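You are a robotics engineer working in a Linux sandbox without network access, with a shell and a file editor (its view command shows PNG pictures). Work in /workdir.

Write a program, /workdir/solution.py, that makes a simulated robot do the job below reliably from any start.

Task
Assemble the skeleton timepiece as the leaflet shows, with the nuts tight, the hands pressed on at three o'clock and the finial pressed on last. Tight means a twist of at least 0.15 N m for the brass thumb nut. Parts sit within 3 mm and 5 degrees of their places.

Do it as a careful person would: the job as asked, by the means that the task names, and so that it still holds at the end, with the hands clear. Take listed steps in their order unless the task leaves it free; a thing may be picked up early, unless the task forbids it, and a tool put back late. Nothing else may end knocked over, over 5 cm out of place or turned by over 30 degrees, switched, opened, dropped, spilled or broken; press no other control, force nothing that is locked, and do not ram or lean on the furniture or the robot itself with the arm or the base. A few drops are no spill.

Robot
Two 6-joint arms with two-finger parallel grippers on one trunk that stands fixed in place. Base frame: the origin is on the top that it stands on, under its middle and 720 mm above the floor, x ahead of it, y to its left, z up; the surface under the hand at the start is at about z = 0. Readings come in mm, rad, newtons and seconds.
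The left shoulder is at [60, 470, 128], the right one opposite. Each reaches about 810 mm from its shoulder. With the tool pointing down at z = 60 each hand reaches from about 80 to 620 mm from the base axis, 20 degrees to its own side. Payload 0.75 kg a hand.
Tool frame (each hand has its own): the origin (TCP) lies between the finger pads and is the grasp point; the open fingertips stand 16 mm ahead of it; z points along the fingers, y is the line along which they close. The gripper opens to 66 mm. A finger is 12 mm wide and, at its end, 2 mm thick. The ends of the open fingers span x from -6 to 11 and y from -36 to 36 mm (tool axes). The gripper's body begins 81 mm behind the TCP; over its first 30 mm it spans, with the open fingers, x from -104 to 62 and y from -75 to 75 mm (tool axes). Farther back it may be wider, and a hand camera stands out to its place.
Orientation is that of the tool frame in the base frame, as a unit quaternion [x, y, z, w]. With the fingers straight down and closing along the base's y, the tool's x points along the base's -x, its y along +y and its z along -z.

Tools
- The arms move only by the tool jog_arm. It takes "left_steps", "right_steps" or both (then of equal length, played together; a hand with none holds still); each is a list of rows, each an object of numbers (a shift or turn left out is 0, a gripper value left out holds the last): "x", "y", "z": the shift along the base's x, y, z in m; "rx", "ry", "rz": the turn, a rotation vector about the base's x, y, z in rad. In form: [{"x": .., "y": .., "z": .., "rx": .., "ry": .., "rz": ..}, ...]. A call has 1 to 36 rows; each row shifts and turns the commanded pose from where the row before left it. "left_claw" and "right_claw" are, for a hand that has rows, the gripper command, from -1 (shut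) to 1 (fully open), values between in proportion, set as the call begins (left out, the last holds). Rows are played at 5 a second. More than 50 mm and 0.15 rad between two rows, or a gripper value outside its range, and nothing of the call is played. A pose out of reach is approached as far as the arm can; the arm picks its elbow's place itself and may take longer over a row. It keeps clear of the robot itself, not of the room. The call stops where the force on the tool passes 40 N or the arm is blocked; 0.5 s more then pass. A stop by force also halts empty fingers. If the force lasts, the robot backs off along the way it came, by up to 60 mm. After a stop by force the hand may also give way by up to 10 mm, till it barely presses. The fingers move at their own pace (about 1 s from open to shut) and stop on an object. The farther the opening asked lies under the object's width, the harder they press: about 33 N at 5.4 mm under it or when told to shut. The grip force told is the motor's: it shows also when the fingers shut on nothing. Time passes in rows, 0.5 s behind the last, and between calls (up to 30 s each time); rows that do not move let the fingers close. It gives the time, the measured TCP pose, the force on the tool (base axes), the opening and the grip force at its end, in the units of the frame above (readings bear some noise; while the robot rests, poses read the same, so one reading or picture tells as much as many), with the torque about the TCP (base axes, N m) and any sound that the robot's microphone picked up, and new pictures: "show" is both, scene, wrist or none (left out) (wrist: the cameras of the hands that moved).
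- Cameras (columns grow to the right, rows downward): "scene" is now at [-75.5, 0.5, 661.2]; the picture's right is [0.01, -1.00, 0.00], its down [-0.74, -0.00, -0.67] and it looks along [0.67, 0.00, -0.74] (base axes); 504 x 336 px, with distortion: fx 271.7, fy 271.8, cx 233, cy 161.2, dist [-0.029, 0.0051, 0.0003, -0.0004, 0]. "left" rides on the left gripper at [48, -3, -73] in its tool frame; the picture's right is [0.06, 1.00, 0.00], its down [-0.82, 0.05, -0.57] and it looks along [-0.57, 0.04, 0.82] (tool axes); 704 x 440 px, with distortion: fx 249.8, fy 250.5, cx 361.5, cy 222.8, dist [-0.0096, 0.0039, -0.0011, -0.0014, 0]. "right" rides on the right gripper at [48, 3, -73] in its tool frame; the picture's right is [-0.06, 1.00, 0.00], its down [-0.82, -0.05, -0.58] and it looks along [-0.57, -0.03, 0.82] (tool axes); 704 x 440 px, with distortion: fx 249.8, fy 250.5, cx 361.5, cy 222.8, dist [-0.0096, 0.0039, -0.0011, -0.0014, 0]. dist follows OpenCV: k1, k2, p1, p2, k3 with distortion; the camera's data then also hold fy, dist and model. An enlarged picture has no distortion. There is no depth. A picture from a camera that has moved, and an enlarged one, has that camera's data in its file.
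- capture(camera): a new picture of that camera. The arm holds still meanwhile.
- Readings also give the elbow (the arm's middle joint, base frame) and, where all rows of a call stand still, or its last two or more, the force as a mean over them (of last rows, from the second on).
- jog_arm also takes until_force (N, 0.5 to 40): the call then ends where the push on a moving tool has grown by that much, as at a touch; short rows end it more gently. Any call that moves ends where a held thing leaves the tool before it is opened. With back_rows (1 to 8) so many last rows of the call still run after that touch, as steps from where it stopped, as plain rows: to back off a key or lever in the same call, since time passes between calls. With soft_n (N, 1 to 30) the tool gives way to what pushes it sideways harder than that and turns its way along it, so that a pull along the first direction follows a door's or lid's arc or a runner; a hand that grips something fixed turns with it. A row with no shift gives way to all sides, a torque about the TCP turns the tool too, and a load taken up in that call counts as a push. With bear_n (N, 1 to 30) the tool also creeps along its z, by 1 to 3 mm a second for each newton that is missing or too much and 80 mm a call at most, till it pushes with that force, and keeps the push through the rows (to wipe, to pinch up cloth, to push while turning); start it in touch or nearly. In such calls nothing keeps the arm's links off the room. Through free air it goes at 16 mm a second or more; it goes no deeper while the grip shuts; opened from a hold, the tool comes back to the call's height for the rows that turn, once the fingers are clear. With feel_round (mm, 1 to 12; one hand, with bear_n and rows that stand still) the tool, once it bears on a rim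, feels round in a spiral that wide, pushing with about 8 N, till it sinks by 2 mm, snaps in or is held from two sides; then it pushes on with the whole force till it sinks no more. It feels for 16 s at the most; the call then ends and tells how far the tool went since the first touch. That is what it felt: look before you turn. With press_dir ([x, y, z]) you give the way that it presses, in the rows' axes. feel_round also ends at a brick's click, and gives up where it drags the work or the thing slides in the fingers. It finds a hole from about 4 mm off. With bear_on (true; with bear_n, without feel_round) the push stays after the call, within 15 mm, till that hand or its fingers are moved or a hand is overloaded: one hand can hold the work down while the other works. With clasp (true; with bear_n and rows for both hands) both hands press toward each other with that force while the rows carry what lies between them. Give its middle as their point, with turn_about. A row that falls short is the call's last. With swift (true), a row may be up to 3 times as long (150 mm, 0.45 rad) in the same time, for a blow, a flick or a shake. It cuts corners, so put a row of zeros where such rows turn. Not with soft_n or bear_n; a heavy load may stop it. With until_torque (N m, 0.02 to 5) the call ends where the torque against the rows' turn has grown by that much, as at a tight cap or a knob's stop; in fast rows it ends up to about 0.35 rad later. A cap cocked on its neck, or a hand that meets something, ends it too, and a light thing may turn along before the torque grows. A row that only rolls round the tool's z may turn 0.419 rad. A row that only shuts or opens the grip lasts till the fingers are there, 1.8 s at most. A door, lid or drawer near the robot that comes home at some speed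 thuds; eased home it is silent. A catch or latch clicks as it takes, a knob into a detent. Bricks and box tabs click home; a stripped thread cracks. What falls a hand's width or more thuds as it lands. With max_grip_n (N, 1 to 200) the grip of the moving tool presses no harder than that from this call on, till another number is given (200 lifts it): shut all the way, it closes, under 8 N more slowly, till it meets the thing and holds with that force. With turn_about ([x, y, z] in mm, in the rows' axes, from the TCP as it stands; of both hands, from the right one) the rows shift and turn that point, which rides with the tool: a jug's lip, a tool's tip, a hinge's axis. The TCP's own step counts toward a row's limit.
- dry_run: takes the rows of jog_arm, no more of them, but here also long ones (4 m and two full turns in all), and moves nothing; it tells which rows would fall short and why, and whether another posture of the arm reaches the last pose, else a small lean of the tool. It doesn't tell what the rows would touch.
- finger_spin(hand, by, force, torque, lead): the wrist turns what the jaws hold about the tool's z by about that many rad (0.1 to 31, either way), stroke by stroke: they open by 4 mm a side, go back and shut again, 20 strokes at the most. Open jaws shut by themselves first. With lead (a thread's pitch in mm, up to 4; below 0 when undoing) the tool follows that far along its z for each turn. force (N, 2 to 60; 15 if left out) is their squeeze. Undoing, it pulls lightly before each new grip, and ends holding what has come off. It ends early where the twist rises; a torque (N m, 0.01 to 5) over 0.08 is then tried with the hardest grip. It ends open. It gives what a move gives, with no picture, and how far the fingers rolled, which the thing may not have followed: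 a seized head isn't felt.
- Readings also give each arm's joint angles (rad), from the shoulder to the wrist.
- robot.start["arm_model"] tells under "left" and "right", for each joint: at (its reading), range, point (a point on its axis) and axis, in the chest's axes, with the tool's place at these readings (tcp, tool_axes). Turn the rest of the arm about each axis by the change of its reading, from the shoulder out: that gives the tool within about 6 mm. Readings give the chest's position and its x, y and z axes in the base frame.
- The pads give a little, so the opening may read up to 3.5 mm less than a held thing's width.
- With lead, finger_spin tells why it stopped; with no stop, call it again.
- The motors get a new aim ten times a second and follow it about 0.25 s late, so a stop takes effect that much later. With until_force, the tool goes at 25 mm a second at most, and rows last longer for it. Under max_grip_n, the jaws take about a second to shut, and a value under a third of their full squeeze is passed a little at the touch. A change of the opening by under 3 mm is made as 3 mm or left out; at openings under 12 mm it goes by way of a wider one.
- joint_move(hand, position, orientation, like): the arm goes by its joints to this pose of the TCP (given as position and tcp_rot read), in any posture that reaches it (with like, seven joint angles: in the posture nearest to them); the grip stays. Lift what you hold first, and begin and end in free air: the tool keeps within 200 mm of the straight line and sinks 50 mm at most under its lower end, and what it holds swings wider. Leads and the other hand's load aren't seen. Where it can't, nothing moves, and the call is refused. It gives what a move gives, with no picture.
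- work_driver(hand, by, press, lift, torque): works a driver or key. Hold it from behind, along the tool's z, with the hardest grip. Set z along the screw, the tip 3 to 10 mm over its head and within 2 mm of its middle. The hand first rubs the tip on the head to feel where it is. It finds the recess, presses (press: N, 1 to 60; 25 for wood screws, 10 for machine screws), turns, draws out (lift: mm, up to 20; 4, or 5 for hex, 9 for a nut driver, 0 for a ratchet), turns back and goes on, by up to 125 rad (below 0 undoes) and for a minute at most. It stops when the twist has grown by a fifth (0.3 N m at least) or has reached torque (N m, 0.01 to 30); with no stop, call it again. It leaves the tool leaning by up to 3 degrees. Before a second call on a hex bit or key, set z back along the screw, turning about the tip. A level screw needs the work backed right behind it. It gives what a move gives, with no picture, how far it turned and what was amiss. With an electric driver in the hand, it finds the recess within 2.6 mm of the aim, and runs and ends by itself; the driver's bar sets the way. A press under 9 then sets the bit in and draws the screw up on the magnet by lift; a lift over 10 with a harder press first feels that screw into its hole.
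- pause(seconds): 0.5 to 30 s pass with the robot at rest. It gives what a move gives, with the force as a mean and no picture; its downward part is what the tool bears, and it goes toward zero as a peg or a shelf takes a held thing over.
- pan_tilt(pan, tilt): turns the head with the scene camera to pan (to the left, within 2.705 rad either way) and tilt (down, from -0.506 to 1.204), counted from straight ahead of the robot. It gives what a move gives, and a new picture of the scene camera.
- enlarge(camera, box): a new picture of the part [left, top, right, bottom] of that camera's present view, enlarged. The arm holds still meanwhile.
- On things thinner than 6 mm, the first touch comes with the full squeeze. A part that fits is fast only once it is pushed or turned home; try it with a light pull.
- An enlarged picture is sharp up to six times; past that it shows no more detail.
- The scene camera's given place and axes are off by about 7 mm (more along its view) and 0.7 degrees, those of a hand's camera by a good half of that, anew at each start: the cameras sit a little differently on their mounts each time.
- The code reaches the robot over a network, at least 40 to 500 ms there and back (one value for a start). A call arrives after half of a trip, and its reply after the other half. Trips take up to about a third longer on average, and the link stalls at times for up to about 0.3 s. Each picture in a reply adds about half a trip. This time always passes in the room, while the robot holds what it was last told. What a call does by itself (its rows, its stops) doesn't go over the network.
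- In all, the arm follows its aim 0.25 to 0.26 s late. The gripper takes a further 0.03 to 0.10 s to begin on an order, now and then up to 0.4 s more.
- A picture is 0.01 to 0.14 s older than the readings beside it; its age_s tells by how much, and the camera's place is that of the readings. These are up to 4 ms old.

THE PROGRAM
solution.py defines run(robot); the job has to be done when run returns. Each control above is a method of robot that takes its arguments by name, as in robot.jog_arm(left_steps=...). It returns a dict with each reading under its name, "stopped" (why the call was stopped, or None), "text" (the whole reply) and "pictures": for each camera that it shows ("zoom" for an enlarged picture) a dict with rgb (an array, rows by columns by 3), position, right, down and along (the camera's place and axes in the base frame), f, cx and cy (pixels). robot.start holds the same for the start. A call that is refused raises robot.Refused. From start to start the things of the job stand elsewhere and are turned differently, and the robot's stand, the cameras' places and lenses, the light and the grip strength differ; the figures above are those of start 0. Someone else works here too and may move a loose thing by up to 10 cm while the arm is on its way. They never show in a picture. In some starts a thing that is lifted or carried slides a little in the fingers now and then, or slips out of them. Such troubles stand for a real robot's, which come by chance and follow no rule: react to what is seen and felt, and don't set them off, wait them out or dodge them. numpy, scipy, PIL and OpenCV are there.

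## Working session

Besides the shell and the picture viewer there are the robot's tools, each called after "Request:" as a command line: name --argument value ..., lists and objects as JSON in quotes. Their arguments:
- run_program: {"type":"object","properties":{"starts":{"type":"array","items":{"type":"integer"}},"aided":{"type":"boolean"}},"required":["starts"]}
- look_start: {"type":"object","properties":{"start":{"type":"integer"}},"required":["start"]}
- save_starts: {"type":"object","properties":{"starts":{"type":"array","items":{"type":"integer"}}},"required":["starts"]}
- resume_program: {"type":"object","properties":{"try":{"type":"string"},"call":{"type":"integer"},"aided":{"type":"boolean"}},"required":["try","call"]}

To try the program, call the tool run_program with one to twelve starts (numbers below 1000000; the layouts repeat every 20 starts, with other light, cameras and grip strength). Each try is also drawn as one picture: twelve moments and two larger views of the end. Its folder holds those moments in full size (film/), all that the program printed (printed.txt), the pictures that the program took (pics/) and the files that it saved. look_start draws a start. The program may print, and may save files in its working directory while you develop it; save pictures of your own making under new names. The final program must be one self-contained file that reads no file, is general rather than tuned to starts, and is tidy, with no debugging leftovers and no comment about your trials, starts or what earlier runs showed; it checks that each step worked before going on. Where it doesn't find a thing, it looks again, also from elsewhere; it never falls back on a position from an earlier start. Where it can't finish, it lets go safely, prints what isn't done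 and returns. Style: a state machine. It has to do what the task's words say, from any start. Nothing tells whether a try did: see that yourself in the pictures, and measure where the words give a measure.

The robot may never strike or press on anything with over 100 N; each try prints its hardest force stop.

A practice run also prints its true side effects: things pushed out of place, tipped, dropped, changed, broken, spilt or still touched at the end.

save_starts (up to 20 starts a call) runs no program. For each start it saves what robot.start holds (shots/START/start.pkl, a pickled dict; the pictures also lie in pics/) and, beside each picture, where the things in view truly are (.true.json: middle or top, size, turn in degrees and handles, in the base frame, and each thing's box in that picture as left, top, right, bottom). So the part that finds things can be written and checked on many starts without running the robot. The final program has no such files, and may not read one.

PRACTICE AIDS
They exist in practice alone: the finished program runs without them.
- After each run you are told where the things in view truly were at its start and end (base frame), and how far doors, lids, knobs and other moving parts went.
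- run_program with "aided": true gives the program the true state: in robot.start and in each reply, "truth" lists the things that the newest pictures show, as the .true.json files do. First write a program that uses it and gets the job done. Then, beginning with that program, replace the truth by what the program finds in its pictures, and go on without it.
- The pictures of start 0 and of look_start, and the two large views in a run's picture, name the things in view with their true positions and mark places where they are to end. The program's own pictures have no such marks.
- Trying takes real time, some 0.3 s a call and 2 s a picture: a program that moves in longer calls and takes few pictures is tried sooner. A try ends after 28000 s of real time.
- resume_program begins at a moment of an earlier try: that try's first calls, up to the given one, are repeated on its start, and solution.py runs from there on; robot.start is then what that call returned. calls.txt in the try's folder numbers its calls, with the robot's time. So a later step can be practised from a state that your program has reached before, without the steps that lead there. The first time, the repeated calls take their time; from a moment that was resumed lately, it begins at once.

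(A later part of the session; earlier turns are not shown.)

```bash
cd /workdir; cat src/l_fasten.py src/z_job.py
```

```text
# ------------------------------------------------------- screwing, pressing

THREAD_PITCH, TIGHT = 1.0, 0.25


def plan_strokes(arms, scene, part, seat):
    """The move with the longest strokes on a nut, and the spins of one stroke (clockwise)."""
    best = (-NEVER,)
    for arm, pitch in product(arms, rad([0, 10, 20, 30, 40])):
        hold = Hold(NUT, NUT.bands[0], pitch, 10)
        poses = seat @ SPINS @ hold.T
        able = (pose_costs(arm, scene, poses, hold.opening, 40, part) < 12) & (arm.leeway(poses) > 0.17)
        able &= np.abs(arm.joints(poses)[:, 5]) < 2.6
        for first in np.flatnonzero(able):
            spins = (first - np.arange(len(SPINS))) % len(SPINS)
            spins = spins[:able[spins].argmin()]
            best = max(best, (len(spins) - 9 * pitch, arm, hold, SPINS[spins]), key=lambda plan: plan[0])
    if best[0] < 0:
        raise Mishap("found no way to turn it")
    _, arm, hold, spins = best
    trace('strokes', arm.side, np.degrees(hold.pitch), len(spins))  #dev
    return Move(0, arm, part, hold, np.eye(4), spins[0] @ hold.T, seat), spins


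class Screwing(Handling):
    """Runs a nut that stands on its stud down, stroke by stroke, and tightens it."""

    def __init__(self, scout, part, step):
        seat = scout.scene.plate.T @ step.seat
        part.T = raised(seat, np.clip(part.T[2, 3] - seat[2, 3], 0, 7))
        move, self.spins = plan_strokes(scout.arms, scout.scene, part, seat)
        super().__init__(scout, move)
        self.on_post, self.idle = True, 0.1
        self.track(step)

    def twist(self):
        """The torque in the wrist's last joint, with its friction (N m, clockwise)."""
        return -self.arm.torque @ self.arm.tool()[:3, 2]

    def stroke(self, height, brisk):
        """Joint angles along a stroke, with the nut's foot at this height."""
        poses = pose([*self.part.T[:2, 3], height], self.goal[:3, :3]) @ self.spins @ self.hold.T
        path = self.arm.joints(poses)
        return list(path[(len(path) - 1) % 2::2] if brisk and self.hold.pitch == 0 else path)

    def wring(self):
        """Twists a little at a time; tells whether the nut withstands enough."""
        arm = self.arm
        start, twists = arm.tool(), [0]
        while np.linalg.norm(rotvec(arm.tool(arm.due) @ inv(start))) < 0.35:
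            if arm.opening < self.hold.least + 1.5:
                raise Mishap("the fingers slipped on the nut")
            twists.append((self.twist() - self.idle) / np.cos(self.hold.pitch))
            trace('  wring', twists[-1], 'turned', np.degrees(rotvec(arm.tool() @ inv(start))), arm.force, arm.opening, _tr('brass thumb nut', self.goal[:3, 3]))  #dev
            if np.mean(twists[-2:]) > TIGHT:
                return True
            T = moved(arm.tool(arm.due), np.r_[-EZ * (0.03 if twists[-1] < TIGHT - 0.08 else 0.012), 0, 0, 0], self.part.middle)
            if arm.leeway(T) < 0.02:
                break
            arm.follow([arm.joints(T)] * 2, touching=True)
        return False

    def take_hold(self, firmly):
        self.grip = self.planned_grip
        self.home_in(0, 1.1 if firmly else 2)
        self.shut(26 if firmly else 8)

    def turn_back(self, height):
        """Opens the fingers and takes them back to where a stroke begins; that shows the wrist's friction, too."""
        arm = self.arm
        with suppress(Mishap):
            arm.set_fingers(self.hold.opening)
        self.holding = False
        back = self.stroke(max(height, self.goal[2, 3]), True)[::-1]
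        arm.follow(back[np.abs(np.array(back)[:, 5] - arm.q[5]).argmin():], swift=True)
        self.idle += 0.3 * (np.clip(-self.twist(), 0.05, 0.2) - self.idle)

    def tighten(self):
        """Strokes are brisk and light while the nut is well above its seat, then slow and firm till it resists."""
        arm, seat, gap = self.arm, self.goal[2, 3], np.inf
        lead = THREAD_PITCH * (len(self.spins) - 1) / len(SPINS)
        self.reach_for()
        for count in range(int(13 / lead)):
            if not self.find_part(3):
                raise Mishap("the nut is not seen on its stud")
            height = self.part.T[2, 3]
            gap = min(height - seat, gap - lead + 0.25)
            brisk, perhaps_tight = gap - lead > 1.2, count == 0 and gap < 1.3
            self.take_hold(not brisk)
            if brisk:
                arm.follow(self.stroke(height - 2, True), touching=True, swift=True)
            elif not perhaps_tight:
                arm.follow(self.stroke(height - 2, False), touching=True, until_torque=0.1)
            trace('stroke', height - seat, brisk, 'twist', self.twist(), arm.force, 'miss', apply(arm.tool(), PAD) - apply(arm.tool(arm.due), PAD), arm.opening, _tr('brass thumb nut', self.goal[:3, 3]))  #dev
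            if not brisk and (perhaps_tight or arm.stopped or self.twist() > self.idle + 0.1) and self.wring():
                self.tight = True
                return
            self.turn_back(height - lead)
        raise Mishap("it did not get tight")

# --------------------------------------------------------------------- job

MAX_MISHAPS, MAX_SEARCHES, MAX_RELAYS, MAX_REGRIPS = 8, 5, 8, 4


class State(Enum):
    CALIBRATE = auto()
    SURVEY = auto()
    CHOOSE = auto()
    LOCATE = auto()
    SEARCH = auto()
    PICK = auto()
    RELAY = auto()
    ALIGN = auto()
    INSERT = auto()
    SEAT = auto()
    SCREW = auto()
    PRESS = auto()
    TAMP = auto()
    CHECK = auto()
    REGRIP = auto()
    RECOVER = auto()
    FINISH = auto()
    DONE = auto()


class Job:
    """The state machine. The method of each state does its work and gives the next state."""

    def __init__(self, robot):
        self.scout = Scout(robot)
        self.scene = self.scout.scene
        self.done = self.mishaps = self.searches = self.relays = self.regrips = 0
        self.handling, self.plate_in_doubt, self.faults = None, False, []

    def run(self, state=State.CALIBRATE):
        while state is not State.DONE:
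            try:
                state = getattr(self, state.name.lower())()
            except Mishap as mishap:
                print(f"step {self.done + 1}, {state.name.lower()}: {mishap}")
                if self.done >= FRAGILE: return  #dev
                self.mishaps += 1
                self.plate_in_doubt |= state in (State.ALIGN, State.INSERT, State.SEAT, State.SCREW, State.PRESS, State.TAMP, State.CHECK)
                if self.mishaps > MAX_MISHAPS + 3:
                    state = State.FINISH
                elif state not in (State.CALIBRATE, State.SURVEY):
                    state = State.RECOVER

    @property
    def step(self):
        return LEAFLET[self.done]

    def calibrate(self):
        for arm in self.scout.arms:
            self.scout.rest(arm)
        for arm in self.scout.arms:
            self.scout.calibrate(arm)
        return State.SURVEY

    def survey(self):
        self.scout.survey()
        trace('missing', [kind.name for kind in self.scout.missing(KINDS + [BRIDGE])], len(self.scene.parts))  #dev
        return State.CHOOSE

    def choose(self):
        if self.done == STOP: return State.DONE  #dev
        if self.done == len(LEAFLET) or self.mishaps > MAX_MISHAPS or self.relays > MAX_RELAYS:
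            return State.FINISH
        if self.plate_in_doubt:
            return State.LOCATE
        if self.handling:
            return State.CHECK
        parts = [part for part in self.scene.parts if part.kind is self.step.kind and not part.mounted]
        if not parts:
            return State.SEARCH
        move = cheapest(plan_move(self.scout.arms, self.scene, part, self.step, self.relays) for part in parts)
        if move.cost >= NEVER:
            self.scout.lose(move.part, move.part.middle, False)
            raise Mishap("found no way to take it")
        trace('==', self.step.kind.name, move.arm.side, 'final' if move.final else 'relay', 'cost', move.cost, 'pitch', round(np.degrees(move.hold.pitch)), 'h', apply(move.hold.T, PAD)[2], 'from', move.part.middle, round(np.degrees(angle(move.part.T[:3, 2], EZ))), 'to', move.goal[:3, 3], round(np.degrees(angle(move.goal[:3, 2], EZ))))  #dev
        self.handling = Handling(self.scout, move)
        return State.PICK

    def locate(self):
        self.scout.locate_plate()
        self.plate_in_doubt = False
        return State.CHOOSE

    def search(self):
        if self.searches > MAX_SEARCHES:
            return State.FINISH
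        if not self.scout.search(self.step.kind, self.searches):
            self.searches += 1
        return State.CHOOSE

    def pick(self):
        handling = self.handling
        self.scene.tried_grips.append(handling.part.T @ handling.grip)
        handling.reach_for()
        handling.shut()
        handling.lift()
        return State.ALIGN if handling.final else State.RELAY

    def relay(self):
        """Lays the part down. Unless it stands upright, it may have rolled, and is sought anew."""
        handling, part = self.handling, self.handling.part
        handling.lay_down()
        handling.withdraw()
        if part.T[2, 2] < 0.99:
            self.scout.lose(part, part.middle, True)
        self.handling, self.relays = None, self.relays + 1
        return State.CHOOSE

    def align(self):
        self.handling.align(self.step)
        return State.INSERT

    def insert(self):
        self.handling.insert(self.step)
        return State[self.step.fixing]

    def seat(self):
        self.handling.seat(self.step)
        return State.CHECK

    def screw(self):
        if self.handling.holding:
            self.handling.let_go()
        self.handling.withdraw()
        self.handling = Screwing(self.scout, self.handling.part, self.step)
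        self.handling.tighten()
        return State.CHECK

    def press(self):
        self.handling.press(self.step)
        return State.CHECK

    def tamp(self):
        self.handling.tamp(self.step)
        return State.CHECK

    def check(self):
        """Lets go and looks. A part that is not as it should be is worked on again, unless it is fast."""
        handling, near, name = self.handling, self.handling.holding, self.step.kind.name
        if near:
            handling.let_go()
        else:
            handling.track(self.step)
        gap, askew = handling.inspect(self.step, near)
        fixed = {"SEAT": True, "SCREW": handling.tight, "PRESS": handling.arm.snapped}[self.step.fixing]
        if self.step.fixing != "SEAT" and fixed:
            self.faults += [f"the {name} is fast, but sits badly"] * bool(askew > rad(8) or gap > 3.5)
        elif gap > SEATED or askew > rad(3) or not fixed:
            self.regrips += 1
            if self.regrips <= MAX_REGRIPS:
                tampable = self.step.fixing == "PRESS" and gap < 5 and askew < rad(2.5)
                return State.TAMP if tampable and self.regrips % 2 else State.REGRIP
            if gap > 3:
                return State.FINISH
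            self.faults.append(f"the {name} may be loose or point aside")
        handling.part.T, handling.part.mounted = self.scene.plate.T @ inv(handling.plate.T) @ handling.goal, True
        self.plate_in_doubt = handling.plate_has_strayed()
        self.done += 1
        self.mishaps = self.searches = self.relays = self.regrips = 0
        self.handling, self.scene.tried_grips = None, []
        handling.withdraw()
        return State.CHOOSE

    def regrip(self):
        """Takes hold again of a part that sits badly on its post."""
        if self.step.kind is not NUT:
            self.handling.withdraw()
            self.handling.reach_for()
            self.handling.shut()
            self.handling.sight(self.step)
        return State[self.step.fixing]

    def recover(self):
        """Frees the hand. A part on its post stays there, one that is still held is put back, any other is sought anew."""
        handling = self.handling
        if handling:
            arm = handling.arm
            place = apply(arm.tool(), TIP) if handling.holding else handling.part.middle
            handling.holding &= arm.opening > handling.hold.least
            if handling.holding and not handling.on_post:
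                handling.withdraw()
                handling.goal = handling.origin
                return State.RELAY
            if handling.holding:
                handling.let_go()
            else:
                arm.set_fingers(handling.hold.opening)
                arm.glide(handling.backed(arm.tool(), 25))
            handling.withdraw()
            if not handling.on_post:
                self.scout.lose(handling.part, place, handling.genuine)
                self.handling = None
        return State.CHOOSE

    def finish(self):
        for arm in self.scout.arms:
            with suppress(Mishap):
                arm.set_fingers(OPEN)
                arm.glide(raised(arm.tool(), max(CARRY_HEIGHT - apply(arm.tool(), TIP)[2], 0)))
            with suppress(Mishap):
                self.scout.rest(arm)
        if self.faults or self.done < len(LEAFLET):
            print("not done:", ", ".join(self.faults + [step.kind.name for step in LEAFLET[self.done:]]))
        return State.DONE


def run(robot):
    Job(robot).run()
```

```bash
cd /workdir; cat src/j_scout.py; cat dev/tail.py
```

```text
# ------------------------------------------------------- getting about, looking

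# Views of the plate for the left arm (mirrored for the right): place on the plate, distance, bearing, lean.
PLATE_VIEWS = [((0, 0), 330, 0, 10), ((0, 60), 230, -50, 15), ((0, 0), 250, -70, 30), ((0, -30), 200, -20, 35),
               ((0, 60), 280, -150, 0), ((0, 40), 330, 40, 5), ((-20, 30), 170, -60, 25), ((0, 30), 260, -10, 15),
               ((0, 20), 300, -40, 5), ((0, 50), 220, 20, 20)]
CELLS = [np.array([x, side * y, 20.0]) for side in (1, -1)
         for x, y in [(200, 130), (350, 130), (500, 130), (500, 380), (350, 380), (200, 380)]]
SURE = 0.66


class Scout:
    """Moves the arms about above the bench, and keeps the scene up to date with their cameras."""

    def __init__(self, robot):
        self.arms = [Arm(robot, "left"), Arm(robot, "right")]
        self.calibration = Calibration(self.arms)
        self.scene = Scene()
        self.false_leads, self.hunches, self.examined, self.last_seen = [], [], [], {}

    @staticmethod
    def rest(arm):
        point = arm.shoulder * [1, 0.85, 0] + [220, 0, 260]
        T = pose(point, tool_axes(arm.bearing(point), 0))
        if np.linalg.norm(arm.tool()[:3, 3] - point) > 40:
            arm.travel(T)

    def travel(self, arm, T, opening=None):
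        """Takes one arm to a pose, with the other out of its way."""
        self.rest(self.arms[1 - self.arms.index(arm)])
        arm.travel(T, opening)

    def nearest_arm(self, point):
        return min(self.arms, key=lambda arm: np.linalg.norm(arm.shoulder - point))

    def view(self, arm, point, distance, bearing=0.0, lean=0.1, slant=0.17):
        """Takes the camera to where it sees a point, as nearly in the wanted way as it can."""
        X, room = hand_points(OPEN)
        ways = [(abs(extra) + 0.3 * pull + farther / 150, farther, pull, extra)
                for extra in rad(np.arange(-10, 50, 5)) for pull in (0, 0.3, 0.6, 1) for farther in (0, 20, 45, 80)]
        for _, farther, pull, extra in sorted(ways):
            T = arm.viewpoint(point, distance + farther, bearing + pull * wrap(arm.bearing(point) - bearing), lean + extra, slant)
            hand = apply(T, X)
            clear = hand[:, 2].min() > CARRY_HEIGHT and arm.crowding(T) < 10
            if clear and arm.leeway(T) > 0.15 and (self.scene.distances(hand) - room).min() > 10:
                self.travel(arm, T, OPEN)
                return True
        return False

    # The plate

    def sight_plate(self, arm, view, reach):
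        """Looks at the plate in one way, and learns from it if it shows well."""
        (x, y), distance, bearing, lean = view
        if not self.view(arm, apply(self.scene.plate.T, [x, -arm.sign * y, 20]), distance, -arm.sign * rad(bearing), rad(lean)):
            return False
        shape = self.scene.assembly()
        fit = seek_plate(arm.picture(), arm.mat, shape, self.scene.plate.T, reach)
        if fit is None:
            return False
        picture = arm.picture(apply(fit.T, PLATE.corners))
        fit = fit_edges([picture], shape, fit.T, np.zeros(3), stiffness(0.02, 5), (6, 4, 3, 2, 2))
        if fit.support < 0.7:
            return False
        self.scene.move_plate(self.calibration.learn(arm, fit))
        return True

    def calibrate(self, arm):
        arm.find_mount()
        good = 0
        for view in PLATE_VIEWS:
            good += self.sight_plate(arm, view, 40 if good else 150)
            if good == 6:
                break
        if good < 3:
            raise Mishap("the plate was not made out")
        arm.gauge_friction()

    def locate_plate(self):
        """Finds the plate anew, in case it was moved."""
        self.calibration.forget_plate()
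        seen = 0
        for view, arm in product(PLATE_VIEWS[:4], self.arms):
            seen += self.sight_plate(arm, view, 30 if seen else 120)
            if seen == 2:
                return
        raise Mishap("the plate was not made out")

    # The parts

    def missing(self, kinds):
        """Those of the kinds of which fewer parts are known than the leaflet needs."""
        known = [part.kind for part in self.scene.parts]
        return [kind for kind in kinds if known.count(kind) < sum(step.kind is kind for step in LEAFLET)]

    def accept(self, guess):
        """Notes a guessed part, unless its place is taken, it has twice proved false there, or all of its kind are mounted."""
        kind, middle = guess.kind, apply(guess.T, guess.kind.centre)
        taken = any(np.linalg.norm(middle - part.middle) < 9 for part in self.scene.parts)
        failures = sum(part.kind is kind and np.linalg.norm(middle - part.middle) < 9 for part in self.false_leads)
        mounted = sum(part.kind is kind and part.mounted for part in self.scene.parts)
        if taken or failures > 1 or mounted == sum(step.kind is kind for step in LEAFLET):
            return False
        self.scene.add(Thing(kind, guess.T))
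        return True

    def lose(self, part, place, genuine):
        """Forgets a part, which is to be sought again from some place."""
        self.scene.parts.remove(part)
        self.false_leads += [part] * (not genuine)
        if genuine or part.kind not in self.last_seen:
            self.last_seen[part.kind] = np.r_[place[:2], 20]

    def close_look(self, point, bearing):
        arm = self.nearest_arm(point)
        return self.view(arm, point, 220, bearing, slant=0.45) and Sighting(arm.picture(point + ring(52, 0, 8)), arm.mat, point)

    def examine(self, spots, wanted, bearing):
        """Looks closely at spots (each with the picture that showed it); gives the looks that left doubt."""
        doubts = []
        for seen_in, point in spots:
            near = [other for other in self.examined if np.linalg.norm(point - other) < 12]
            near += [doubt for doubt in doubts if np.linalg.norm(point - doubt.point) < 24]
            if near or self.scene.accounts_for(seen_in, point) or not set(self.missing(wanted)) - {BRIDGE}:
                continue
            self.examined.append(point)
            sighting = self.close_look(point, bearing)
            while sighting and not self.scene.accounts_for(sighting.picture, point):
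                guess = sighting.identify(KINDS, self.scene.things(), False)
                if not (guess and guess.trust > SURE and self.accept(guess)):
                    doubts.append(sighting)
                    break
        return doubts

    def resolve(self, doubts, wanted, bearing):
        """Tries the missing kinds, in any posture, on close looks that showed no part standing flat.

        What seems to be there is looked at from another side, too.
        """
        for sighting in doubts:
            kinds = [kind for kind in self.missing(wanted) if kind is not BRIDGE]
            unknown = kinds and not self.scene.accounts_for(sighting.picture, sighting.point)
            guess = unknown and sighting.identify(kinds, self.scene.things(), True)
            if guess and guess.trust > 0.5:
                middle = apply(guess.T, guess.kind.centre)
                other = self.close_look(middle, bearing - 1.9 * np.sign(middle[1]))
                trust = other.weigh(guess, self.scene.things()) if other else guess.trust - 0.1
                trace('hunch', guess.kind.name, middle, np.degrees(angle(guess.T[:3, 2], EZ)), guess.trust, trust, _tr(_NAMES.get(guess.kind.name, guess.kind.name), middle))  #dev
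                guess.trust = (guess.trust + trust) / 2
                if not (guess.trust > SURE and self.accept(guess)):
                    self.hunches.append(guess)

    def follow_hunches(self):
        """Makes do with doubtful sightings of parts that are still missing."""
        for guess in sorted(self.hunches, key=lambda guess: -guess.trust):
            if guess.trust > 0.48 and self.missing([guess.kind]):
                self.accept(guess)

    def sweep(self, points, wanted, bearing=0.0, only_new=False):
        """Looks down on these points, then closely at what stands out there; gives the wide pictures."""
        views, doubts, faint = [], [], []
        for arm in self.arms:
            spots = []
            for point in points:
                if self.nearest_arm(point) is arm and self.view(arm, point, 330, bearing):
                    picture = arm.picture()
                    views.append((picture, arm.mat))
                    if BRIDGE in self.missing(wanted):
                        fit = seek_bridge(picture, arm.mat, pose(point), 200, self.scene.things())
                        if fit and fit.support > 0.6:
                            self.scene.add(Thing(BRIDGE, fit.T))
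                    spots += [(strength, picture, picture.on_level(picture.project(spot), 24)[0])
                              for spot, strength in bench_plan(picture, arm.mat).spots(self.scene.things(), 385)
                              if not only_new or self.scene.aside(spot[None])[1] > 4]
            doubts += self.examine([spot[1:] for spot in spots if spot[0] > 0.6], wanted, bearing)
            faint += [spot for spot in spots if spot[0] <= 0.6]
        self.resolve(doubts, wanted, bearing)
        faint = [spot[1:] for spot in sorted(faint, key=lambda spot: -spot[0]) if not self.scene.accounts_for(*spot[1:])]
        self.resolve(self.examine(faint[:2 + len(points) // 3], wanted, bearing), wanted, bearing)
        return views

    def survey(self):
        self.hunches, self.examined = [], []
        views = self.sweep(CELLS, KINDS + [BRIDGE])
        self.follow_hunches()
        self.scene.map_clutter(views)

    def search(self, kind, attempt):
        """Looks for a part where it was last seen, then ever farther from there.

        The first time, what lay there from the start is passed over; later it is all seen from other sides.
        """
        self.hunches, self.examined = [], []
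        place, known = self.last_seen.get(kind), len(self.scene.parts)
        cells = CELLS if place is None else [place] + sorted(CELLS, key=lambda cell: np.linalg.norm(cell - place))
        for cell in cells:
            self.sweep([cell], [kind], (0, 0.8, -0.8)[attempt % 3], place is not None and attempt % 3 == 0)
            if any(part.kind is kind for part in self.scene.parts[known:]):
                return True
        self.follow_hunches()
        return False




# ======================================================= DEV TAIL (not part of the final program)
import pickle as _pk, sys as _sys, time as _time, traceback as _tb
np.set_printoptions(suppress=True, linewidth=170, precision=2)
_LOG, _CALLS = [], []
STOP, FRAGILE, _MINUTES = map(int, open('/workdir/dev/stop.txt').read().split())
_NAMES = {'hour hand': 'short hour pointer', 'minute hand': 'long minute pointer', 'finial': 'brass finial'}
Job._defaults = dict(faults=[], plate_in_doubt=False, done=0, mishaps=0, searches=0, regrips=0, last_seen=None)
_state = dict(calls=0, truth=None, t=0, wall=_time.time())


class _Spy:
    def __init__(self, robot):
        self._r = robot; self.start = robot.start; self.Refused = robot.Refused

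    def __getattr__(self, name):
        f = getattr(self._r, name)

        def call(**kw):
            if _time.time() - _state['wall'] > 60 * _MINUTES: raise TimeoutError('dev time limit')
            r = f(**kw); _state['calls'] += 1; _state['t'] = r.get('t', _state['t'])
            if r.get('truth'): _state['truth'] = r['truth']
            if r.get('stopped'): trace('!! stopped', name, r['stopped'][:150])
            _state['last'] = r
            if name not in ('enlarge', 'capture'): _CALLS.append((_state['calls'], name, {k: v for k, v in kw.items() if 'steps' not in k}, r.get('text', '')))
            odd = [l for l in r.get('text', '').splitlines() if any(w in l.lower() for w in ('sound', 'click', 'snap', 'thud', 'crack', 'heard'))]
            if odd: trace('sound', odd, {k: v for k, v in r.items() if 'sound' in k or 'heard' in k})
            return r
        return call


_picture = Arm.picture


def trace(*a):
    line = ' '.join(map(str, ['#%d' % _state['calls']] + ['%.2f' % v if isinstance(v, float) else np.round(v, 1) if isinstance(v, np.ndarray) else v for v in a]))
    open('trace.txt', 'a').write(' '.join(line.split()).replace('[ ', '[') + '\n')


def print(*a):
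    import builtins
    trace('!!', *a); builtins.print('#%d' % _state['calls'], *[str(v)[:400] for v in a])


def _tr(name, near=None):
    T = [t for t in _state['truth'] or [] if t['name'] == name and (near is None or np.hypot(*(np.array(t['centre']) - near)[:2]) < 25)]
    return [(t['centre'], t['yaw'], t['tilt']) for t in T]


def mark(*items):
    """Notes shapes to draw on the newest logged picture."""
    _LOG[-1].setdefault('marks', []).extend((k.name, T.copy()) for k, T in items)


def _flush():
    with open('log.pkl', 'ab') as f: _pk.dump(_LOG, f)
    _LOG.clear()


def _logged(self, X=None, masked=True):
    p = _picture(self, X, masked); d = dict(list(_state['last']['pictures'].values())[0])
    d['rgb'] = cv2.imencode('.jpg', d['rgb'], [cv2.IMWRITE_JPEG_QUALITY, 97, cv2.IMWRITE_JPEG_SAMPLING_FACTOR, cv2.IMWRITE_JPEG_SAMPLING_FACTOR_444])[1]; _flush()
    _LOG.append(dict(tag=_sys._getframe(1).f_code.co_name, call=_state['calls'], side=self.side, data=d, camera=p.camera, wide=X is None, q=self.q.copy(), aim=self.aim.copy(),
                     tool=self.tool(), opening=self.opening, mat=self.mat, mount=self.mount, errors=self.errors.copy(), blocked=cv2.imencode('.png', p.blocked)[1], truth=_state['last'].get('truth'), X=X))
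    return p


Arm.picture = _logged
_run = run
_BYNAME = {k.name: k for k in KINDS + [BRIDGE, PLATE]}


def _dump(o):
    """Plain-data copy of the job (classes by name), so that it pickles whatever the module is called."""
    memo = {}
    def go(o):
        if id(o) in memo: return memo[id(o)]
        if isinstance(o, Enum): return ('__E', o.name)
        if isinstance(o, Kind): return ('__K', o.name)
        if isinstance(o, Step): return ('__S', LEAFLET.index(o))
        if isinstance(o, (list, tuple)): return type(o)(go(v) for v in o)
        if isinstance(o, dict): return {go(k): go(v) for k, v in o.items()}
        if type(o).__name__ in globals() and hasattr(o, '__dict__') and globals()[type(o).__name__] is type(o):
            d = memo[id(o)] = {'__class': type(o).__name__}
            d.update({k: go(v) for k, v in o.__dict__.items() if k not in ('robot', 'tone', 'slopes')})
            return d
        return o
    return go(o)


def _undump(o, robot):
    memo = {}
    def go(o):
        if id(o) in memo: return memo[id(o)]
        if isinstance(o, tuple) and len(o) == 2 and isinstance(o[0], str) and o[0] == '__E': return State[o[1]]
        if isinstance(o, tuple) and len(o) == 2 and isinstance(o[0], str) and o[0] in ('__K', '__S'): return _BYNAME[o[1]] if o[0] == '__K' else LEAFLET[o[1]]
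        if isinstance(o, (list, tuple)): return type(o)(go(v) for v in o)
        if isinstance(o, dict) and '__class' in o:
            x = memo[id(o)] = object.__new__(globals()[o['__class']])
            x.__dict__.update({k: go(v) for k, v in o.items() if k != '__class'})
            if isinstance(x, Arm): x.robot = robot
            if isinstance(x, Picture): x.slopes = {}
            if isinstance(x, Thing): x.relays = getattr(x, "relays", 0)
            return x
        if isinstance(o, dict): return {go(k): go(v) for k, v in o.items()}
        return o
    return go(o)


def _snap(job, tag=''):
    import gzip
    with gzip.open('snap_%d.pkl' % _state['calls'], 'wb', 1) as f: _pk.dump(_dump(job), f)


def _resume(robot, run, call):
    import gzip
    _state['calls'] = call
    return _undump(_pk.load(gzip.open('/workdir/runs/%s/snap_%d.pkl' % (run, call))), robot)


def _snapping(name):
    f = getattr(Job, name, None)
    def g(self):
        _snap(self); _state['state'] = name
        open('snaps.txt', 'a').write('%d %s %s\n' % (_state['calls'], name, getattr(self, 'done', '')))
        return f(self)
    if f: setattr(Job, name, g)


for _n in ('choose', 'align', 'screw', 'press'): _snapping(_n)


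def _job(robot):
    """The job and state of the snapshot named in dev/resume.txt."""
    run, call = open('/workdir/dev/resume.txt').read().split()[:2]
    job = Job.__new__(Job); job.__dict__.update(getattr(Job, '_defaults', {})); job.__dict__.update(_resume(robot, run, int(call)).__dict__)
    name = [l.split()[1] for l in open('/workdir/runs/%s/snaps.txt' % run) if l.split()[0] == call][-1]
    if job.handling and not hasattr(job.handling, 'planned_grip'): job.handling.planned_grip = job.handling.grip
    if name == 'choose' and job.handling and not getattr(job.handling, 'on_post', 0): job.handling = None
    if job.handling: job.handling.hold.least = 0.92 * job.handling.hold.width - 3.5; job.handling.__dict__ = {**dict(on_post=False, tight=False, plate=job.scene.plate), **job.handling.__dict__}
    if not hasattr(job.scene, 'failed_grips'): job.scene.failed_grips = []; job.scene.mat_back = 529; job.scene.maps = job.scene.maps - [2.5, 0, 0]
    for arm in job.scout.arms:
        if arm.side + '_position' in robot.start: arm.note(robot.start)
        arm.snapped = getattr(arm, 'snapped', False)
        if not hasattr(arm, 'way'): del arm.play; arm.lose_aim(); arm.friction = np.array([6, 13, 8, 3, 2, 4]) / 1000
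    return job, State[name.upper()]


def _main(robot):
    if '_experiment' in globals(): return _experiment(robot)
    if robot.start.get('t', 0) > 0.5:
        job, state = _job(robot); job.run(state)
    else: _run(robot)


def run(robot):
    t0 = _state['wall'] = _time.time()
    try:
        _main(_Spy(robot))
    except TimeoutError:
        print('time limit')
    except Exception:
        [print(l) for l in _tb.format_exc().splitlines()[-7:]]
    finally:
        _flush(); _pk.dump(_CALLS, open('calls.pkl', 'wb'))
        print('calls', _state['calls'], 'robot time', _state['t'], 'wall', round(_time.time() - t0), 'cpu', round(_time.process_time()))
```

```bash
cd /workdir; cat src/c_picture.py src/e_search.py
```

```text
# ---------------------------------------------------------------- pictures

class Picture:
    """A picture with its lens and the best known pose of its camera."""

    def __init__(self, data, camera):
        self.rgb = np.asarray(data["rgb"])
        self.camera = camera
        self.f = np.array([data["f"], data.get("fy", data["f"])], float)
        self.centre = np.array([data["cx"], data["cy"]], float)
        self.dist = data.get("dist")
        self.size = np.array(self.rgb.shape[1::-1])
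        self.blocked = np.zeros(self.rgb.shape[:2], np.uint8)
        self.slopes = {}

    @cached_property
    def tone(self):
        return cv2.GaussianBlur(np.sqrt(self.rgb.astype(np.float32) + 12) * 20, (0, 0), 0.9)

    @property
    def eye(self):
        return self.camera[:3, 3]

    def project(self, X):
        X = (np.asarray(X, float) - self.eye) @ self.camera[:3, :3]
        depth = np.maximum(X[..., 2], 1.0)
        x, y = X[..., 0] / depth, X[..., 1] / depth
        if self.dist is not None:
            k1, k2, p1, p2 = self.dist[:4]
            r = np.minimum(x * x + y * y, 4.0)
            k = 1 + k1 * r + k2 * r * r
            x, y = x * k + 2 * p1 * x * y + p2 * (r + 2 * x * x), y * k + p1 * (r + 2 * y * y) + 2 * p2 * x * y
        return np.stack([x, y], -1) * self.f + self.centre

    def rays(self, uv):
        xy = (np.atleast_2d(uv).astype(float) - self.centre) / self.f
        if self.dist is not None:
            xy = cv2.undistortPoints(xy[:, None], np.eye(3), np.array(self.dist, float))[:, 0]
        return unit(np.c_[xy, np.ones(len(xy))] @ self.camera[:3, :3].T)

    def on_level(self, uv, z):
        rays = self.rays(uv)
        return self.eye + rays * ((z - self.eye[2]) / np.minimum(rays[:, 2], -0.05))[:, None]

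    def scale(self, point):
        """Pixels per mm at a point."""
        return self.f[0] / max((point - self.eye) @ self.camera[:3, 2], 10.0)

    def shows(self, uv, border=3):
        inside = ((uv > border) & (uv < self.size - 1 - border)).all(-1)
        index = np.clip(np.round(uv), 0, self.size - 1).astype(int)
        return inside & (self.blocked[index[..., 1], index[..., 0]] == 0)

    def covers(self, corners, point, margin):
        """Whether a point is seen within so many mm of a convex body."""
        hull = cv2.convexHull(self.project(corners).astype(np.float32))
        return cv2.pointPolygonTest(hull, tuple(self.project(point)), True) > -margin * self.scale(point)

    def block(self, corners):
        """Leaves out the part of the picture that a convex body covers."""
        hull = cv2.convexHull(np.clip(self.project(corners), -2e4, 2e4).astype(np.int32))
        cv2.fillConvexPoly(self.blocked, hull, 1)

    def sample(self, image, uv):
        uv = uv.astype(np.float32)
        return cv2.remap(image, uv[..., 0], uv[..., 1], cv2.INTER_LINEAR, borderMode=cv2.BORDER_REPLICATE)

    def slope(self, step):
        """Edge directions (as doubled angles, saturating with contrast) at 1 / step of the size."""
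        if step not in self.slopes:
            small = cv2.GaussianBlur(self.tone, (0, 0), 0.6 * step)[::step, ::step]
            gx, gy = (cv2.Sobel(small, cv2.CV_32F, i, 1 - i, scale=0.125) for i in (1, 0))
            c, s = (gx * gx - gy * gy).sum(2), 2 * (gx * gy).sum(2)
            power = np.hypot(c, s) + 1e-6
            gain = (self.blocked[::step, ::step] == 0) / (np.sqrt(power) * (np.sqrt(power) + 5))
            self.slopes[step] = np.dstack([c * gain, s * gain]).astype(np.float32)
        return self.slopes[step]

    def nearest_edges(self, uv, normals, reach):
        """For each point, the offset along its normal to the likeliest edge, and that edge's strength."""
        k = np.arange(-reach - 1.5, reach + 1.51, 0.5)
        line = uv[:, None] + k[None, :, None] * normals[:, None]
        side = 1.2 * normals[:, None, ::-1] * [-1, 1]
        before, middle, after = (self.sample(self.tone, line + o * side) for o in (-1, 0, 1))
        profile = (before + middle + after) / 3
        g = np.linalg.norm(profile[:, 2:] - profile[:, :-2], axis=2)
        askew = np.linalg.norm(after - before, axis=2)[:, 2:-2] / 2.4
        k, inner = k[2:-2], g[:, 1:-1]
        peak = (inner >= g[:, :-2]) & (inner >= g[:, 2:]) & (askew < 0.8 * inner)
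        merit = np.where(peak, inner / (inner + 12) * np.exp(-0.5 * (k / (0.7 * reach)) ** 2), 0)
        i, j = np.arange(len(uv)), merit.argmax(1)
        a, b, c = g[i, j], g[i, j + 1], g[i, j + 2]
        offset = k[j] + np.clip(0.25 * (a - c) / np.minimum(a - 2 * b + c, -1e-6), -0.3, 0.3)
        return offset, np.where(merit[i, j] > 0, b, 0)


class Outline:
    """The edges that a shape at pose T should show in one picture."""

    def __init__(self, picture, solids, T, screens=()):
        X, tangents, firm = visible_edges(solids, T, picture.eye)
        X, tangents = apply(T, X), tangents @ T[:3, :3].T
        uv = picture.project(X)
        seen = picture.shows(uv)
        for other, where in screens:
            seen[seen] = ~hidden(other, where, X[seen], picture.eye, 0.8)
        self.X, self.uv, self.firm = X[seen], uv[seen], firm[seen]
        along = unit(picture.project(self.X + 0.05 * tangents[seen]) - self.uv)
        self.normals = along[:, ::-1] * [-1, 1]
        self.picture = picture

    def best_shift(self, reach, step):
        """The shift in pixels, within reach, that lays the outline on edges, and how well it does."""
        if len(self.uv) < 8:
            return np.zeros(2), -1.0
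        field = self.picture.slope(step)
        n = int(np.ceil(reach / step))
        field = cv2.copyMakeBorder(field, n + 1, n + 1, n + 1, n + 1, cv2.BORDER_CONSTANT)
        doubled = np.c_[self.normals[:, 0] ** 2 - self.normals[:, 1] ** 2, 2 * self.normals.prod(1)].astype(np.float32)
        total = np.zeros((2 * n + 1, 2 * n + 1), np.float32)
        for (u, v), d in zip(np.round(self.uv / step).astype(int) + 1, doubled):
            total += field[v:v + 2 * n + 1, u:u + 2 * n + 1] @ d
        v, u = np.unravel_index(total.argmax(), total.shape)
        return (np.array([u, v]) - n) * float(step), float(total[v, u]) / (len(self.uv) + 10)

    def measure(self, reach, pivot):
        """Offsets to the picture's edges (pixels), their weights, and their rates under a twist."""
        picture = self.picture
        if len(self.uv) == 0:
            return np.zeros(0), np.zeros(0), np.zeros((0, 6))
        offset, strength = picture.nearest_edges(self.uv, self.normals, reach)
        weight = np.where(strength > 2.5, strength / (strength + 6), 0)
        rate = np.stack([((picture.project(self.X + 0.01 * e) - self.uv) * self.normals).sum(1) * 100
                         for e in (EX, EY, EZ)], 1)
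        return offset, weight, np.c_[cross(self.X - pivot, rate), rate]


class Fit:
    """A shape's pose as fitted to edges, the share of its outline that met one, and its information matrix."""

    def __init__(self, T, support, information, pivot, count):
        self.T, self.support, self.information, self.pivot, self.count = T, support, information, pivot, count


def stiffness(turns, shifts, axes=np.eye(3)):
    """The information matrix of a prior with these deviations about and along the given axes."""
    frame = np.kron(np.eye(2), axes)
    return frame @ np.diag(1 / np.r_[np.ones(3) * turns, np.ones(3) * shifts] ** 2) @ frame.T


def fit_edges(pictures, solids, T, centre, prior, reaches, screens=(), expected=None):
    """Refines the pose T of a shape so that its edges lie on those in the pictures.

    `centre` is the point of the shape that it turns about, `prior` holds it near the
    pose `expected`, and `reaches` lists how far edges are sought in each round (pixels).
    """
    expected = T if expected is None else expected
    for reach in reaches:
        pivot = apply(T, centre)
        outlines = [Outline(picture, solids, T, screens) for picture in pictures]
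        offset, weight, J = (np.concatenate(m) for m in zip(*[outline.measure(reach, pivot) for outline in outlines]))
        error = np.r_[rotvec(T[:3, :3] @ expected[:3, :3].T), pivot - apply(expected, centre)]
        twist = np.zeros(6)
        for spread in (max(reach / 2, 0.8), max(reach / 4, 0.6), max(reach / 6, 0.5)):
            w = weight / (1 + ((J @ twist - offset) / spread) ** 2) ** 2 / (1 + spread ** 2)
            information = J.T @ (J * w[:, None])
            twist = np.linalg.solve(information + prior, J.T @ (w * offset) - prior @ error)
        T = moved(T, twist, pivot)
    met = (weight > 0) * np.exp(-0.5 * (J @ twist - offset) ** 2)
    due = np.where(np.concatenate([outline.firm for outline in outlines]), 1, 0.35)
    return Fit(T, float(met @ due / (due @ due + 5)), information, apply(T, centre), len(offset))


def seek_edges(picture, solids, guesses, centre, prior, reach, screens=(), keep=3, expected=None, enough=0.7):
    """Slides each guessed pose across the view by up to `reach` mm, and refines the best few.

    A fit with less than `enough` support is tried again a little nearer and farther.
    """
    scale = picture.scale(apply(guesses[0], centre))
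    step = int(np.clip(round(0.35 * scale), 1, 4))
    ranked = []
    for T in guesses:
        shift, merit = Outline(picture, solids, T, screens).best_shift(reach * scale, step)
        point = apply(T, centre)
        ray = picture.rays(picture.project(point) + shift)[0]
        ranked.append((merit, pose(picture.eye + ray * np.linalg.norm(point - picture.eye) - point) @ T))
    ranked.sort(key=lambda item: -item[0])
    reaches = (2 + 1.5 * step, 2 + step, 3, 2, 2)
    fits = [fit_edges([picture], solids, T, centre, prior, reaches, screens, expected) for _, T in ranked[:keep]]
    best = max(fits, key=lambda fit: fit.support)
    if best.support >= enough:
        return best
    guesses = [pose((best.pivot - picture.eye) * share) @ best.T for share in (-0.036, -0.024, -0.012, 0.012, 0.024, 0.036)]
    other = seek_edges(picture, solids, guesses, centre, prior, 1.5, screens, 3, expected, 0)
    return other if other.support > best.support + 0.05 else best


# ----------------------------------------------------------- finding things

def ramp(x, zero, one):
    return np.clip((x - zero) / (one - zero), 0, 1)


def grown(mask, radius):
    return cv2.distanceTransform((mask == 0).astype(np.uint8), cv2.DIST_L2, 5) <= radius


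def bulky(mask, density):
    """The parts of a mask that are far larger than any part of the timepiece."""
    return grown(~grown(~mask, 38 * density), 40 * density) & mask


def mat_colour(picture):
    """The colour of the blue mat in a picture, or None if too little of it shows."""
    rgb = picture.rgb[::4, ::4].reshape(-1, 3).astype(float)
    blue = (rgb[:, 2] > 1.2 * rgb[:, 0]) & (rgb[:, 2] > 0.97 * rgb[:, 1]) & (rgb[:, 1] > 55)
    return np.median(rgb[blue], axis=0) if blue.mean() > 0.04 else None


class Plan:
    """A picture laid out on a level round a point, each cell rated as brass, steel, dark or ground."""

    def __init__(self, picture, mat, centre, half, density):
        self.picture, self.level, self.density = picture, centre[2], density
        self.origin = centre[:2] - half
        x, y = np.meshgrid(*[np.arange(low, high, 1 / density) for low, high in zip(self.origin, centre[:2] + half)])
        self.points = np.dstack([x, y, np.full(x.shape, self.level)]).astype(np.float32)
        uv = picture.project(self.points)
        self.seen = picture.shows(uv, 0)
        blur = max(0.5 * picture.f[0] / (picture.eye[2] - self.level) / density, 0.5)
        rgb = picture.sample(cv2.GaussianBlur(picture.rgb.astype(np.float32), (0, 0), blur), uv)
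        r, g, b = np.moveaxis(np.log((rgb + 6) / np.float32(mat + 6)), 2, 0)
        red, yellow = ramp(r - g, 0.06, 0.18), ramp(r - b, 0.78, 1.05)
        dark = ramp(r, -0.8, -1.15) * (1 - red * yellow)
        share = np.dstack([red * yellow, red * (1 - yellow) * (1 - dark), dark, (1 - red) * (1 - dark)])
        self.ground = share[..., GROUND] * self.seen
        self.blue = (self.ground > 0.7) & (b - g > -0.25)
        self.worth = (share - 0.4 * share[..., GROUND:] - np.float32([0.3, 0.1, 0.3, 0.35])) * self.seen[..., None]

    def cells(self, X):
        eye = self.picture.eye
        X = eye + (X - eye) * ((self.level - eye[2]) / np.minimum(X[:, 2:] - eye[2], -20))
        return (X[:, :2] - self.origin) * self.density

    def stamp(self, kind, T):
        """A painting of a part at pose T with ground round it, and the cell where its corner lies."""
        eye, border = apply(inv(T), self.picture.eye), int(np.ceil((1.5 + 0.08 * kind.radius) * self.density))
        cells = self.cells(apply(T, kind.corners))
        corner = np.floor(cells.min(0)).astype(int) - border
        image = np.zeros(tuple((np.ceil(cells.max(0)).astype(int) - corner + border + 1)[::-1]) + (4,), np.float32)

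        def outline(X):
            return cv2.convexHull(np.round((self.cells(apply(T, X)) - corner) * 8).astype(np.int32))

        for solid, corners in sorted(kind.painted, key=lambda item: -abs(eye[2] - (item[0].z0 + item[0].z1) / 2)):
            outlines = [outline(corners)]
            if solid.bore:
                outlines.append(outline(ring(solid.bore, solid.z1 if eye[2] > solid.z0 else solid.z0, 16)))
            cv2.fillPoly(image, outlines, tuple(np.eye(4)[solid.colour]), shift=3)
            if 0 < solid.bore < 5:
                cv2.fillConvexPoly(image, outlines[1], (0, 0.3, 0.7, 0), shift=3)
        body = image.sum(2)
        image[..., GROUND] = cv2.dilate(body, np.ones((2 * border + 1,) * 2, np.uint8)) - body
        return image, corner

    def match(self, kind, T, reach):
        """Slides a part's painting by up to `reach` mm; gives the area that it explains (mm2) and its pose."""
        stamp, corner = self.stamp(kind, T)
        n = int(np.ceil(reach * self.density))
        shift = np.float32([[1, 0, n - corner[0]], [0, 1, n - corner[1]]])
        window = cv2.warpAffine(self.worth, shift, (stamp.shape[1] + 2 * n, stamp.shape[0] + 2 * n), flags=cv2.INTER_NEAREST)
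        _, best, _, place = cv2.minMaxLoc(cv2.matchTemplate(window, stamp, cv2.TM_CCORR))
        height = self.picture.eye[2]
        nearness = (height - apply(T, kind.centre)[2]) / (height - self.level)
        return best / self.density ** 2, pose(np.r_[(np.array(place) - n) / self.density * nearness, 0]) @ T

    def most(self, kind, T):
        """The area that a part's painting at pose T could explain at best."""
        return (self.stamp(kind, T)[0] @ [0.7, 0.9, 0.7, 0.25]).sum() / self.density ** 2

    def level_at(self, point):
        """The height of what lies round a point: the mat, the table, or something between."""
        near = (np.linalg.norm(self.points[..., :2] - point[:2], axis=2) < 32) & (self.ground > 0.7)
        return MAT * (self.blue[near].sum() + 1) / (near.sum() + 1)

    def covered(self, things, margin=4):
        """The cells that these things cover in this view."""
        mask = np.zeros(self.seen.shape, np.uint8)
        for thing in things:
            for corners in thing.kind.lumps:
                cv2.fillConvexPoly(mask, cv2.convexHull(np.round(self.cells(apply(thing.T, corners))).astype(np.int32)), 1)
        return grown(mask, margin * self.density)

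    def strange(self):
        """How surely each cell shows something other than ground."""
        return (ramp(self.ground, 0.7, 0.3) * self.seen).astype(np.float32)

    def small(self):
        """The same, without bulky things and long straight ones."""
        strange, length = self.strange(), int(85 * self.density) | 1
        closed = cv2.morphologyEx(strange, cv2.MORPH_CLOSE, np.ones((3, 3), np.uint8))
        slight = ~bulky((closed > 0.5) | ~self.seen, self.density)
        straight = [cv2.morphologyEx(closed * slight, cv2.MORPH_OPEN, np.ones(shape, np.uint8)) for shape in ((1, length), (length, 1))]
        return np.maximum(strange - cv2.dilate(np.maximum(*straight), np.ones((3, 3), np.uint8)), 0) * slight

    def within(self, reach):
        return np.linalg.norm(self.points - self.picture.eye, axis=2) < reach

    def spots(self, things, reach):
        """Points near the middle of the view where something small and unknown stands out, and how much."""
        small = self.small() * ~self.covered(things)
        fine, broad = (cv2.GaussianBlur(small, (0, 0), width * self.density) for width in (4, 12))
        merit = (fine + 0.5 * broad) * self.within(reach) * (fine > 0.3)
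        while merit.max() > 0:
            best = np.unravel_index(merit.argmax(), merit.shape)
            yield self.points[best].astype(float), float(fine[best])
            cv2.circle(merit, (int(best[1]), int(best[0])), int(24 * self.density), 0, -1)


def postures(kind, tilts):
    """Rotations of a part, spread over these tilts."""
    spins = np.arange(0, 2 * np.pi, np.pi / 4 if np.sin(max(tilts)) > 0.01 else np.pi / 12) if kind.keyed and kind is not DIAL else [0]
    for tilt in tilts:
        if tilt <= np.pi / 2 + 0.01 or not kind.reversible:
            for way in np.linspace(0, 2 * np.pi, max(1, round((32 if len(tilts) == 1 else 16) * np.sin(tilt))), endpoint=False):
                for spin in spins:
                    yield rot(tilt * np.array([np.cos(way), np.sin(way), 0])) @ rot(EZ * spin)


def resting(kind, R, eye, point, level):
    """The pose of a part, turned by R, that touches a level and has its middle on the ray from the eye to a point."""
    height = level - ((kind.corners - kind.centre) @ R[2]).min()
    middle = eye + (point - eye) * (height - eye[2]) / (point[2] - eye[2])
    return pose(middle - R @ kind.centre, R)


def best_matches(plan, kind, point, tilts, reach, count):
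    """The poses in which a part, lying about a point, best explains the colours there, each after its merit."""
    level = plan.level_at(point)

    def attempt(R, near, reach):
        return plan.match(kind, resting(kind, R, plan.picture.eye, near, level), reach)

    matches = []
    for area, T in sorted((attempt(R, point, reach) for R in postures(kind, tilts)), key=lambda match: -match[0]):
        if len(matches) < count and all(angle(T[:3, 2], other[:3, 2]) > 0.6 for _, other in matches):
            matches.append((area, T))
    for step in (0.2, 0.1, 0.05) * (len(tilts) > 1):
        for i, (_, T) in enumerate(matches):
            turns = np.vstack([np.zeros(3), T[:3, :3].T[:2 + kind.keyed], -T[:3, :3].T[:2 + kind.keyed]]) * step
            matches[i] = max((attempt(rot(v) @ T[:3, :3], apply(T, kind.centre), 3) for v in turns), key=lambda match: match[0])
    return matches


def refine(picture, kind, T, screens=(), reach=2.5, tilt=0.08, depth=5, enough=0.0):
    """Fits a part's edges, starting from a pose that may be some mm and degrees off."""
    middle, (x, y, z) = apply(T, kind.centre), T[:3, :3].T
    away = unit(middle - picture.eye)
    axes = [tilt * x, tilt * y] * (tilt > 0.03) + [0.09 * z] * (kind.keyed and kind is not DIAL)
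    turns = [np.zeros(3)] + axes + [-v for v in axes]
    guesses = [moved(T, np.r_[v, d * away], middle) for v in turns for d in (-depth, 0, depth)]
    prior = stiffness([tilt + 0.005, tilt + 0.005, 0.1], 4, T[:3, :3])
    return seek_edges(picture, kind.solids, guesses, kind.centre, prior, reach, screens, enough=enough)


def turn_dial(picture, kind, T):
    """A dial's pose turned so that its x points at the red numeral, if that shows. Other parts are left as they are."""
    if kind is not DIAL:
        return T
    X = np.stack([ring(r, DIAL.height, 720) for r in np.arange(14, 25.1, 0.5)])
    uv = picture.project(apply(T, X))
    rgb, seen = picture.sample(picture.rgb.astype(np.float32), uv) + 10, picture.shows(uv)
    red, light = np.log(rgb[..., 0] / rgb[..., 1]), rgb[..., 0] / np.median(rgb[..., 0])
    ink = ramp(red - np.median(red), 0.2, 0.45) * seen * (light > 0.45)
    toward = np.tensordot(ink, unit(X[..., :2]), 2)
    if np.linalg.norm(toward) < max(36, 0.7 * ink.sum()):
        return T
    strokes = cv2.morphologyEx(np.tile(light[-6:], 3), cv2.MORPH_BLACKHAT, np.ones((1, 15), np.uint8))[:, 720:1440]
    strokes = cv2.GaussianBlur(np.tile((strokes * seen[-6:]).mean(0), 3)[None].astype(np.float32), (0, 0), 1.5)[0, 720:1440]
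    near = int(round(np.degrees(heading(toward)) * 2)) + np.arange(-14, 15)
    ticks = [60 * hour for hour in range(12) if hour % 3]
    return T @ turn(EZ * rad(near[strokes[(near[:, None] + ticks) % 720].sum(1).argmax()] / 2))


class Guess:
    """A part that may lie in a picture, with how well its edges and its colours agree."""

    def __init__(self, plan, kind, T, screens, tilt):
        fit = refine(plan.picture, kind, T, screens, tilt=tilt)
        for wider in (0.25, 0.15) * (tilt > 0):
            if 0.4 < fit.support / kind.plainness < 0.8:
                fit = max(fit, refine(plan.picture, kind, fit.T, screens, tilt=wider), key=lambda fit: fit.support)
        self.kind, self.T = kind, turn_dial(plan.picture, kind, fit.T)
        area = plan.match(kind, fit.T, 1)[0]
        lowest = apply(fit.T, kind.corners)[:, 2].min()
        likeness = np.sqrt(ramp(area / plan.most(kind, fit.T) / kind.vividness, 0.4, 0.9))
        plausible = likeness * (TABLE - 9 < lowest < MAT + 12)
        self.trust = fit.support / kind.plainness * plausible * (1 if tilt == 0 and fit.T[2, 2] > 0 else 0.85)
        self.merit = self.trust ** 6 * area
        if kind.radius < 20 or abs(fit.T[2, 2]) > 0.998:
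            level = MAT if lowest + plan.level_at(fit.pivot) > MAT + TABLE else TABLE
            self.T = resting(kind, self.T[:3, :3], plan.picture.eye, fit.pivot, level)


class Sighting:
    """A close picture of a point where a part may lie."""

    def __init__(self, picture, mat, point):
        self.picture, self.mat, self.point = picture, mat, point

    def lay_out(self, others):
        """The picture's plan, and the other things that may hide some of it."""
        plan = Plan(self.picture, self.mat, self.point, 75, 1.25)
        others = [thing for thing in others if np.linalg.norm(thing.middle - self.point) < 70 + thing.kind.radius]
        plan.worth[plan.covered(others, 0)] *= 0.2
        return plan, [(thing.kind.solids, thing.T) for thing in others]

    def weigh(self, guess, others):
        """How far this picture bears out a guess made from another."""
        plan, screens = self.lay_out(others)
        return Guess(plan, guess.kind, refine(self.picture, guess.kind, guess.T, screens, 7, 0.06).T, screens, 0.05).trust

    def identify(self, kinds, others, tipped):
        """The best guess at which of these kinds of part it is, standing flat or (if `tipped`) lying anyhow."""
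        plan, screens = self.lay_out(others)
        matches = []
        for kind in kinds:
            reach = min(30, 10 + kind.radius)
            ways = [([0], 1, 0)] + [([np.pi], 1, 0)] * (kind is NUT or tipped and kind is not BELL and not kind.reversible)
            if kind is BELL:
                ways.append((rad([0, 20]), 1, 0.08))
            elif tipped:
                ways += [([0], 1, 0.25), (rad([90]), 1, 0.08), (rad(np.arange(20, 161, 20)), 3, 0.08)]
            for tilts, count, leeway in ways:
                for area, T in best_matches(plan, kind, self.point, tilts, reach, count):
                    likeness = area / plan.most(kind, T) / kind.vividness
                    if likeness > 0.5:
                        matches.append((min(likeness, 1.2) * np.sqrt(area), kind, T, leeway))
        matches.sort(key=lambda match: -match[0])
        guesses = [Guess(plan, kind, T, screens, leeway) for _, kind, T, leeway in matches[:12 if tipped else 7]]
        best = max(guesses, key=lambda guess: guess.merit, default=None)
        return best and max((guess for guess in guesses if guess.kind is best.kind), key=lambda guess: guess.trust)


def seek_bridge(picture, mat, near, reach, others):
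    """Looks for the bridge in a wide picture; gives its fit or None."""
    plan, T = Plan(picture, mat, near[:3, 3], reach + 140, 0.4), near
    plan.worth[plan.covered(others)] = 0
    for reach, turns in (reach, np.arange(-1.56, 1.57, 0.06)), (8, np.arange(-0.04, 0.05, 0.01)):
        area, T = max((plan.match(BRIDGE, T @ turn(EZ * a), reach) for a in turns), key=lambda match: match[0])
    if area < 2000:
        return None
    return max((fit_edges([picture], BRIDGE.solids, T @ turn(EZ * a), BRIDGE.centre, stiffness(0.02, 8), (5, 4, 3, 2, 2))
                for a in (0, np.pi)), key=lambda fit: fit.support)
```

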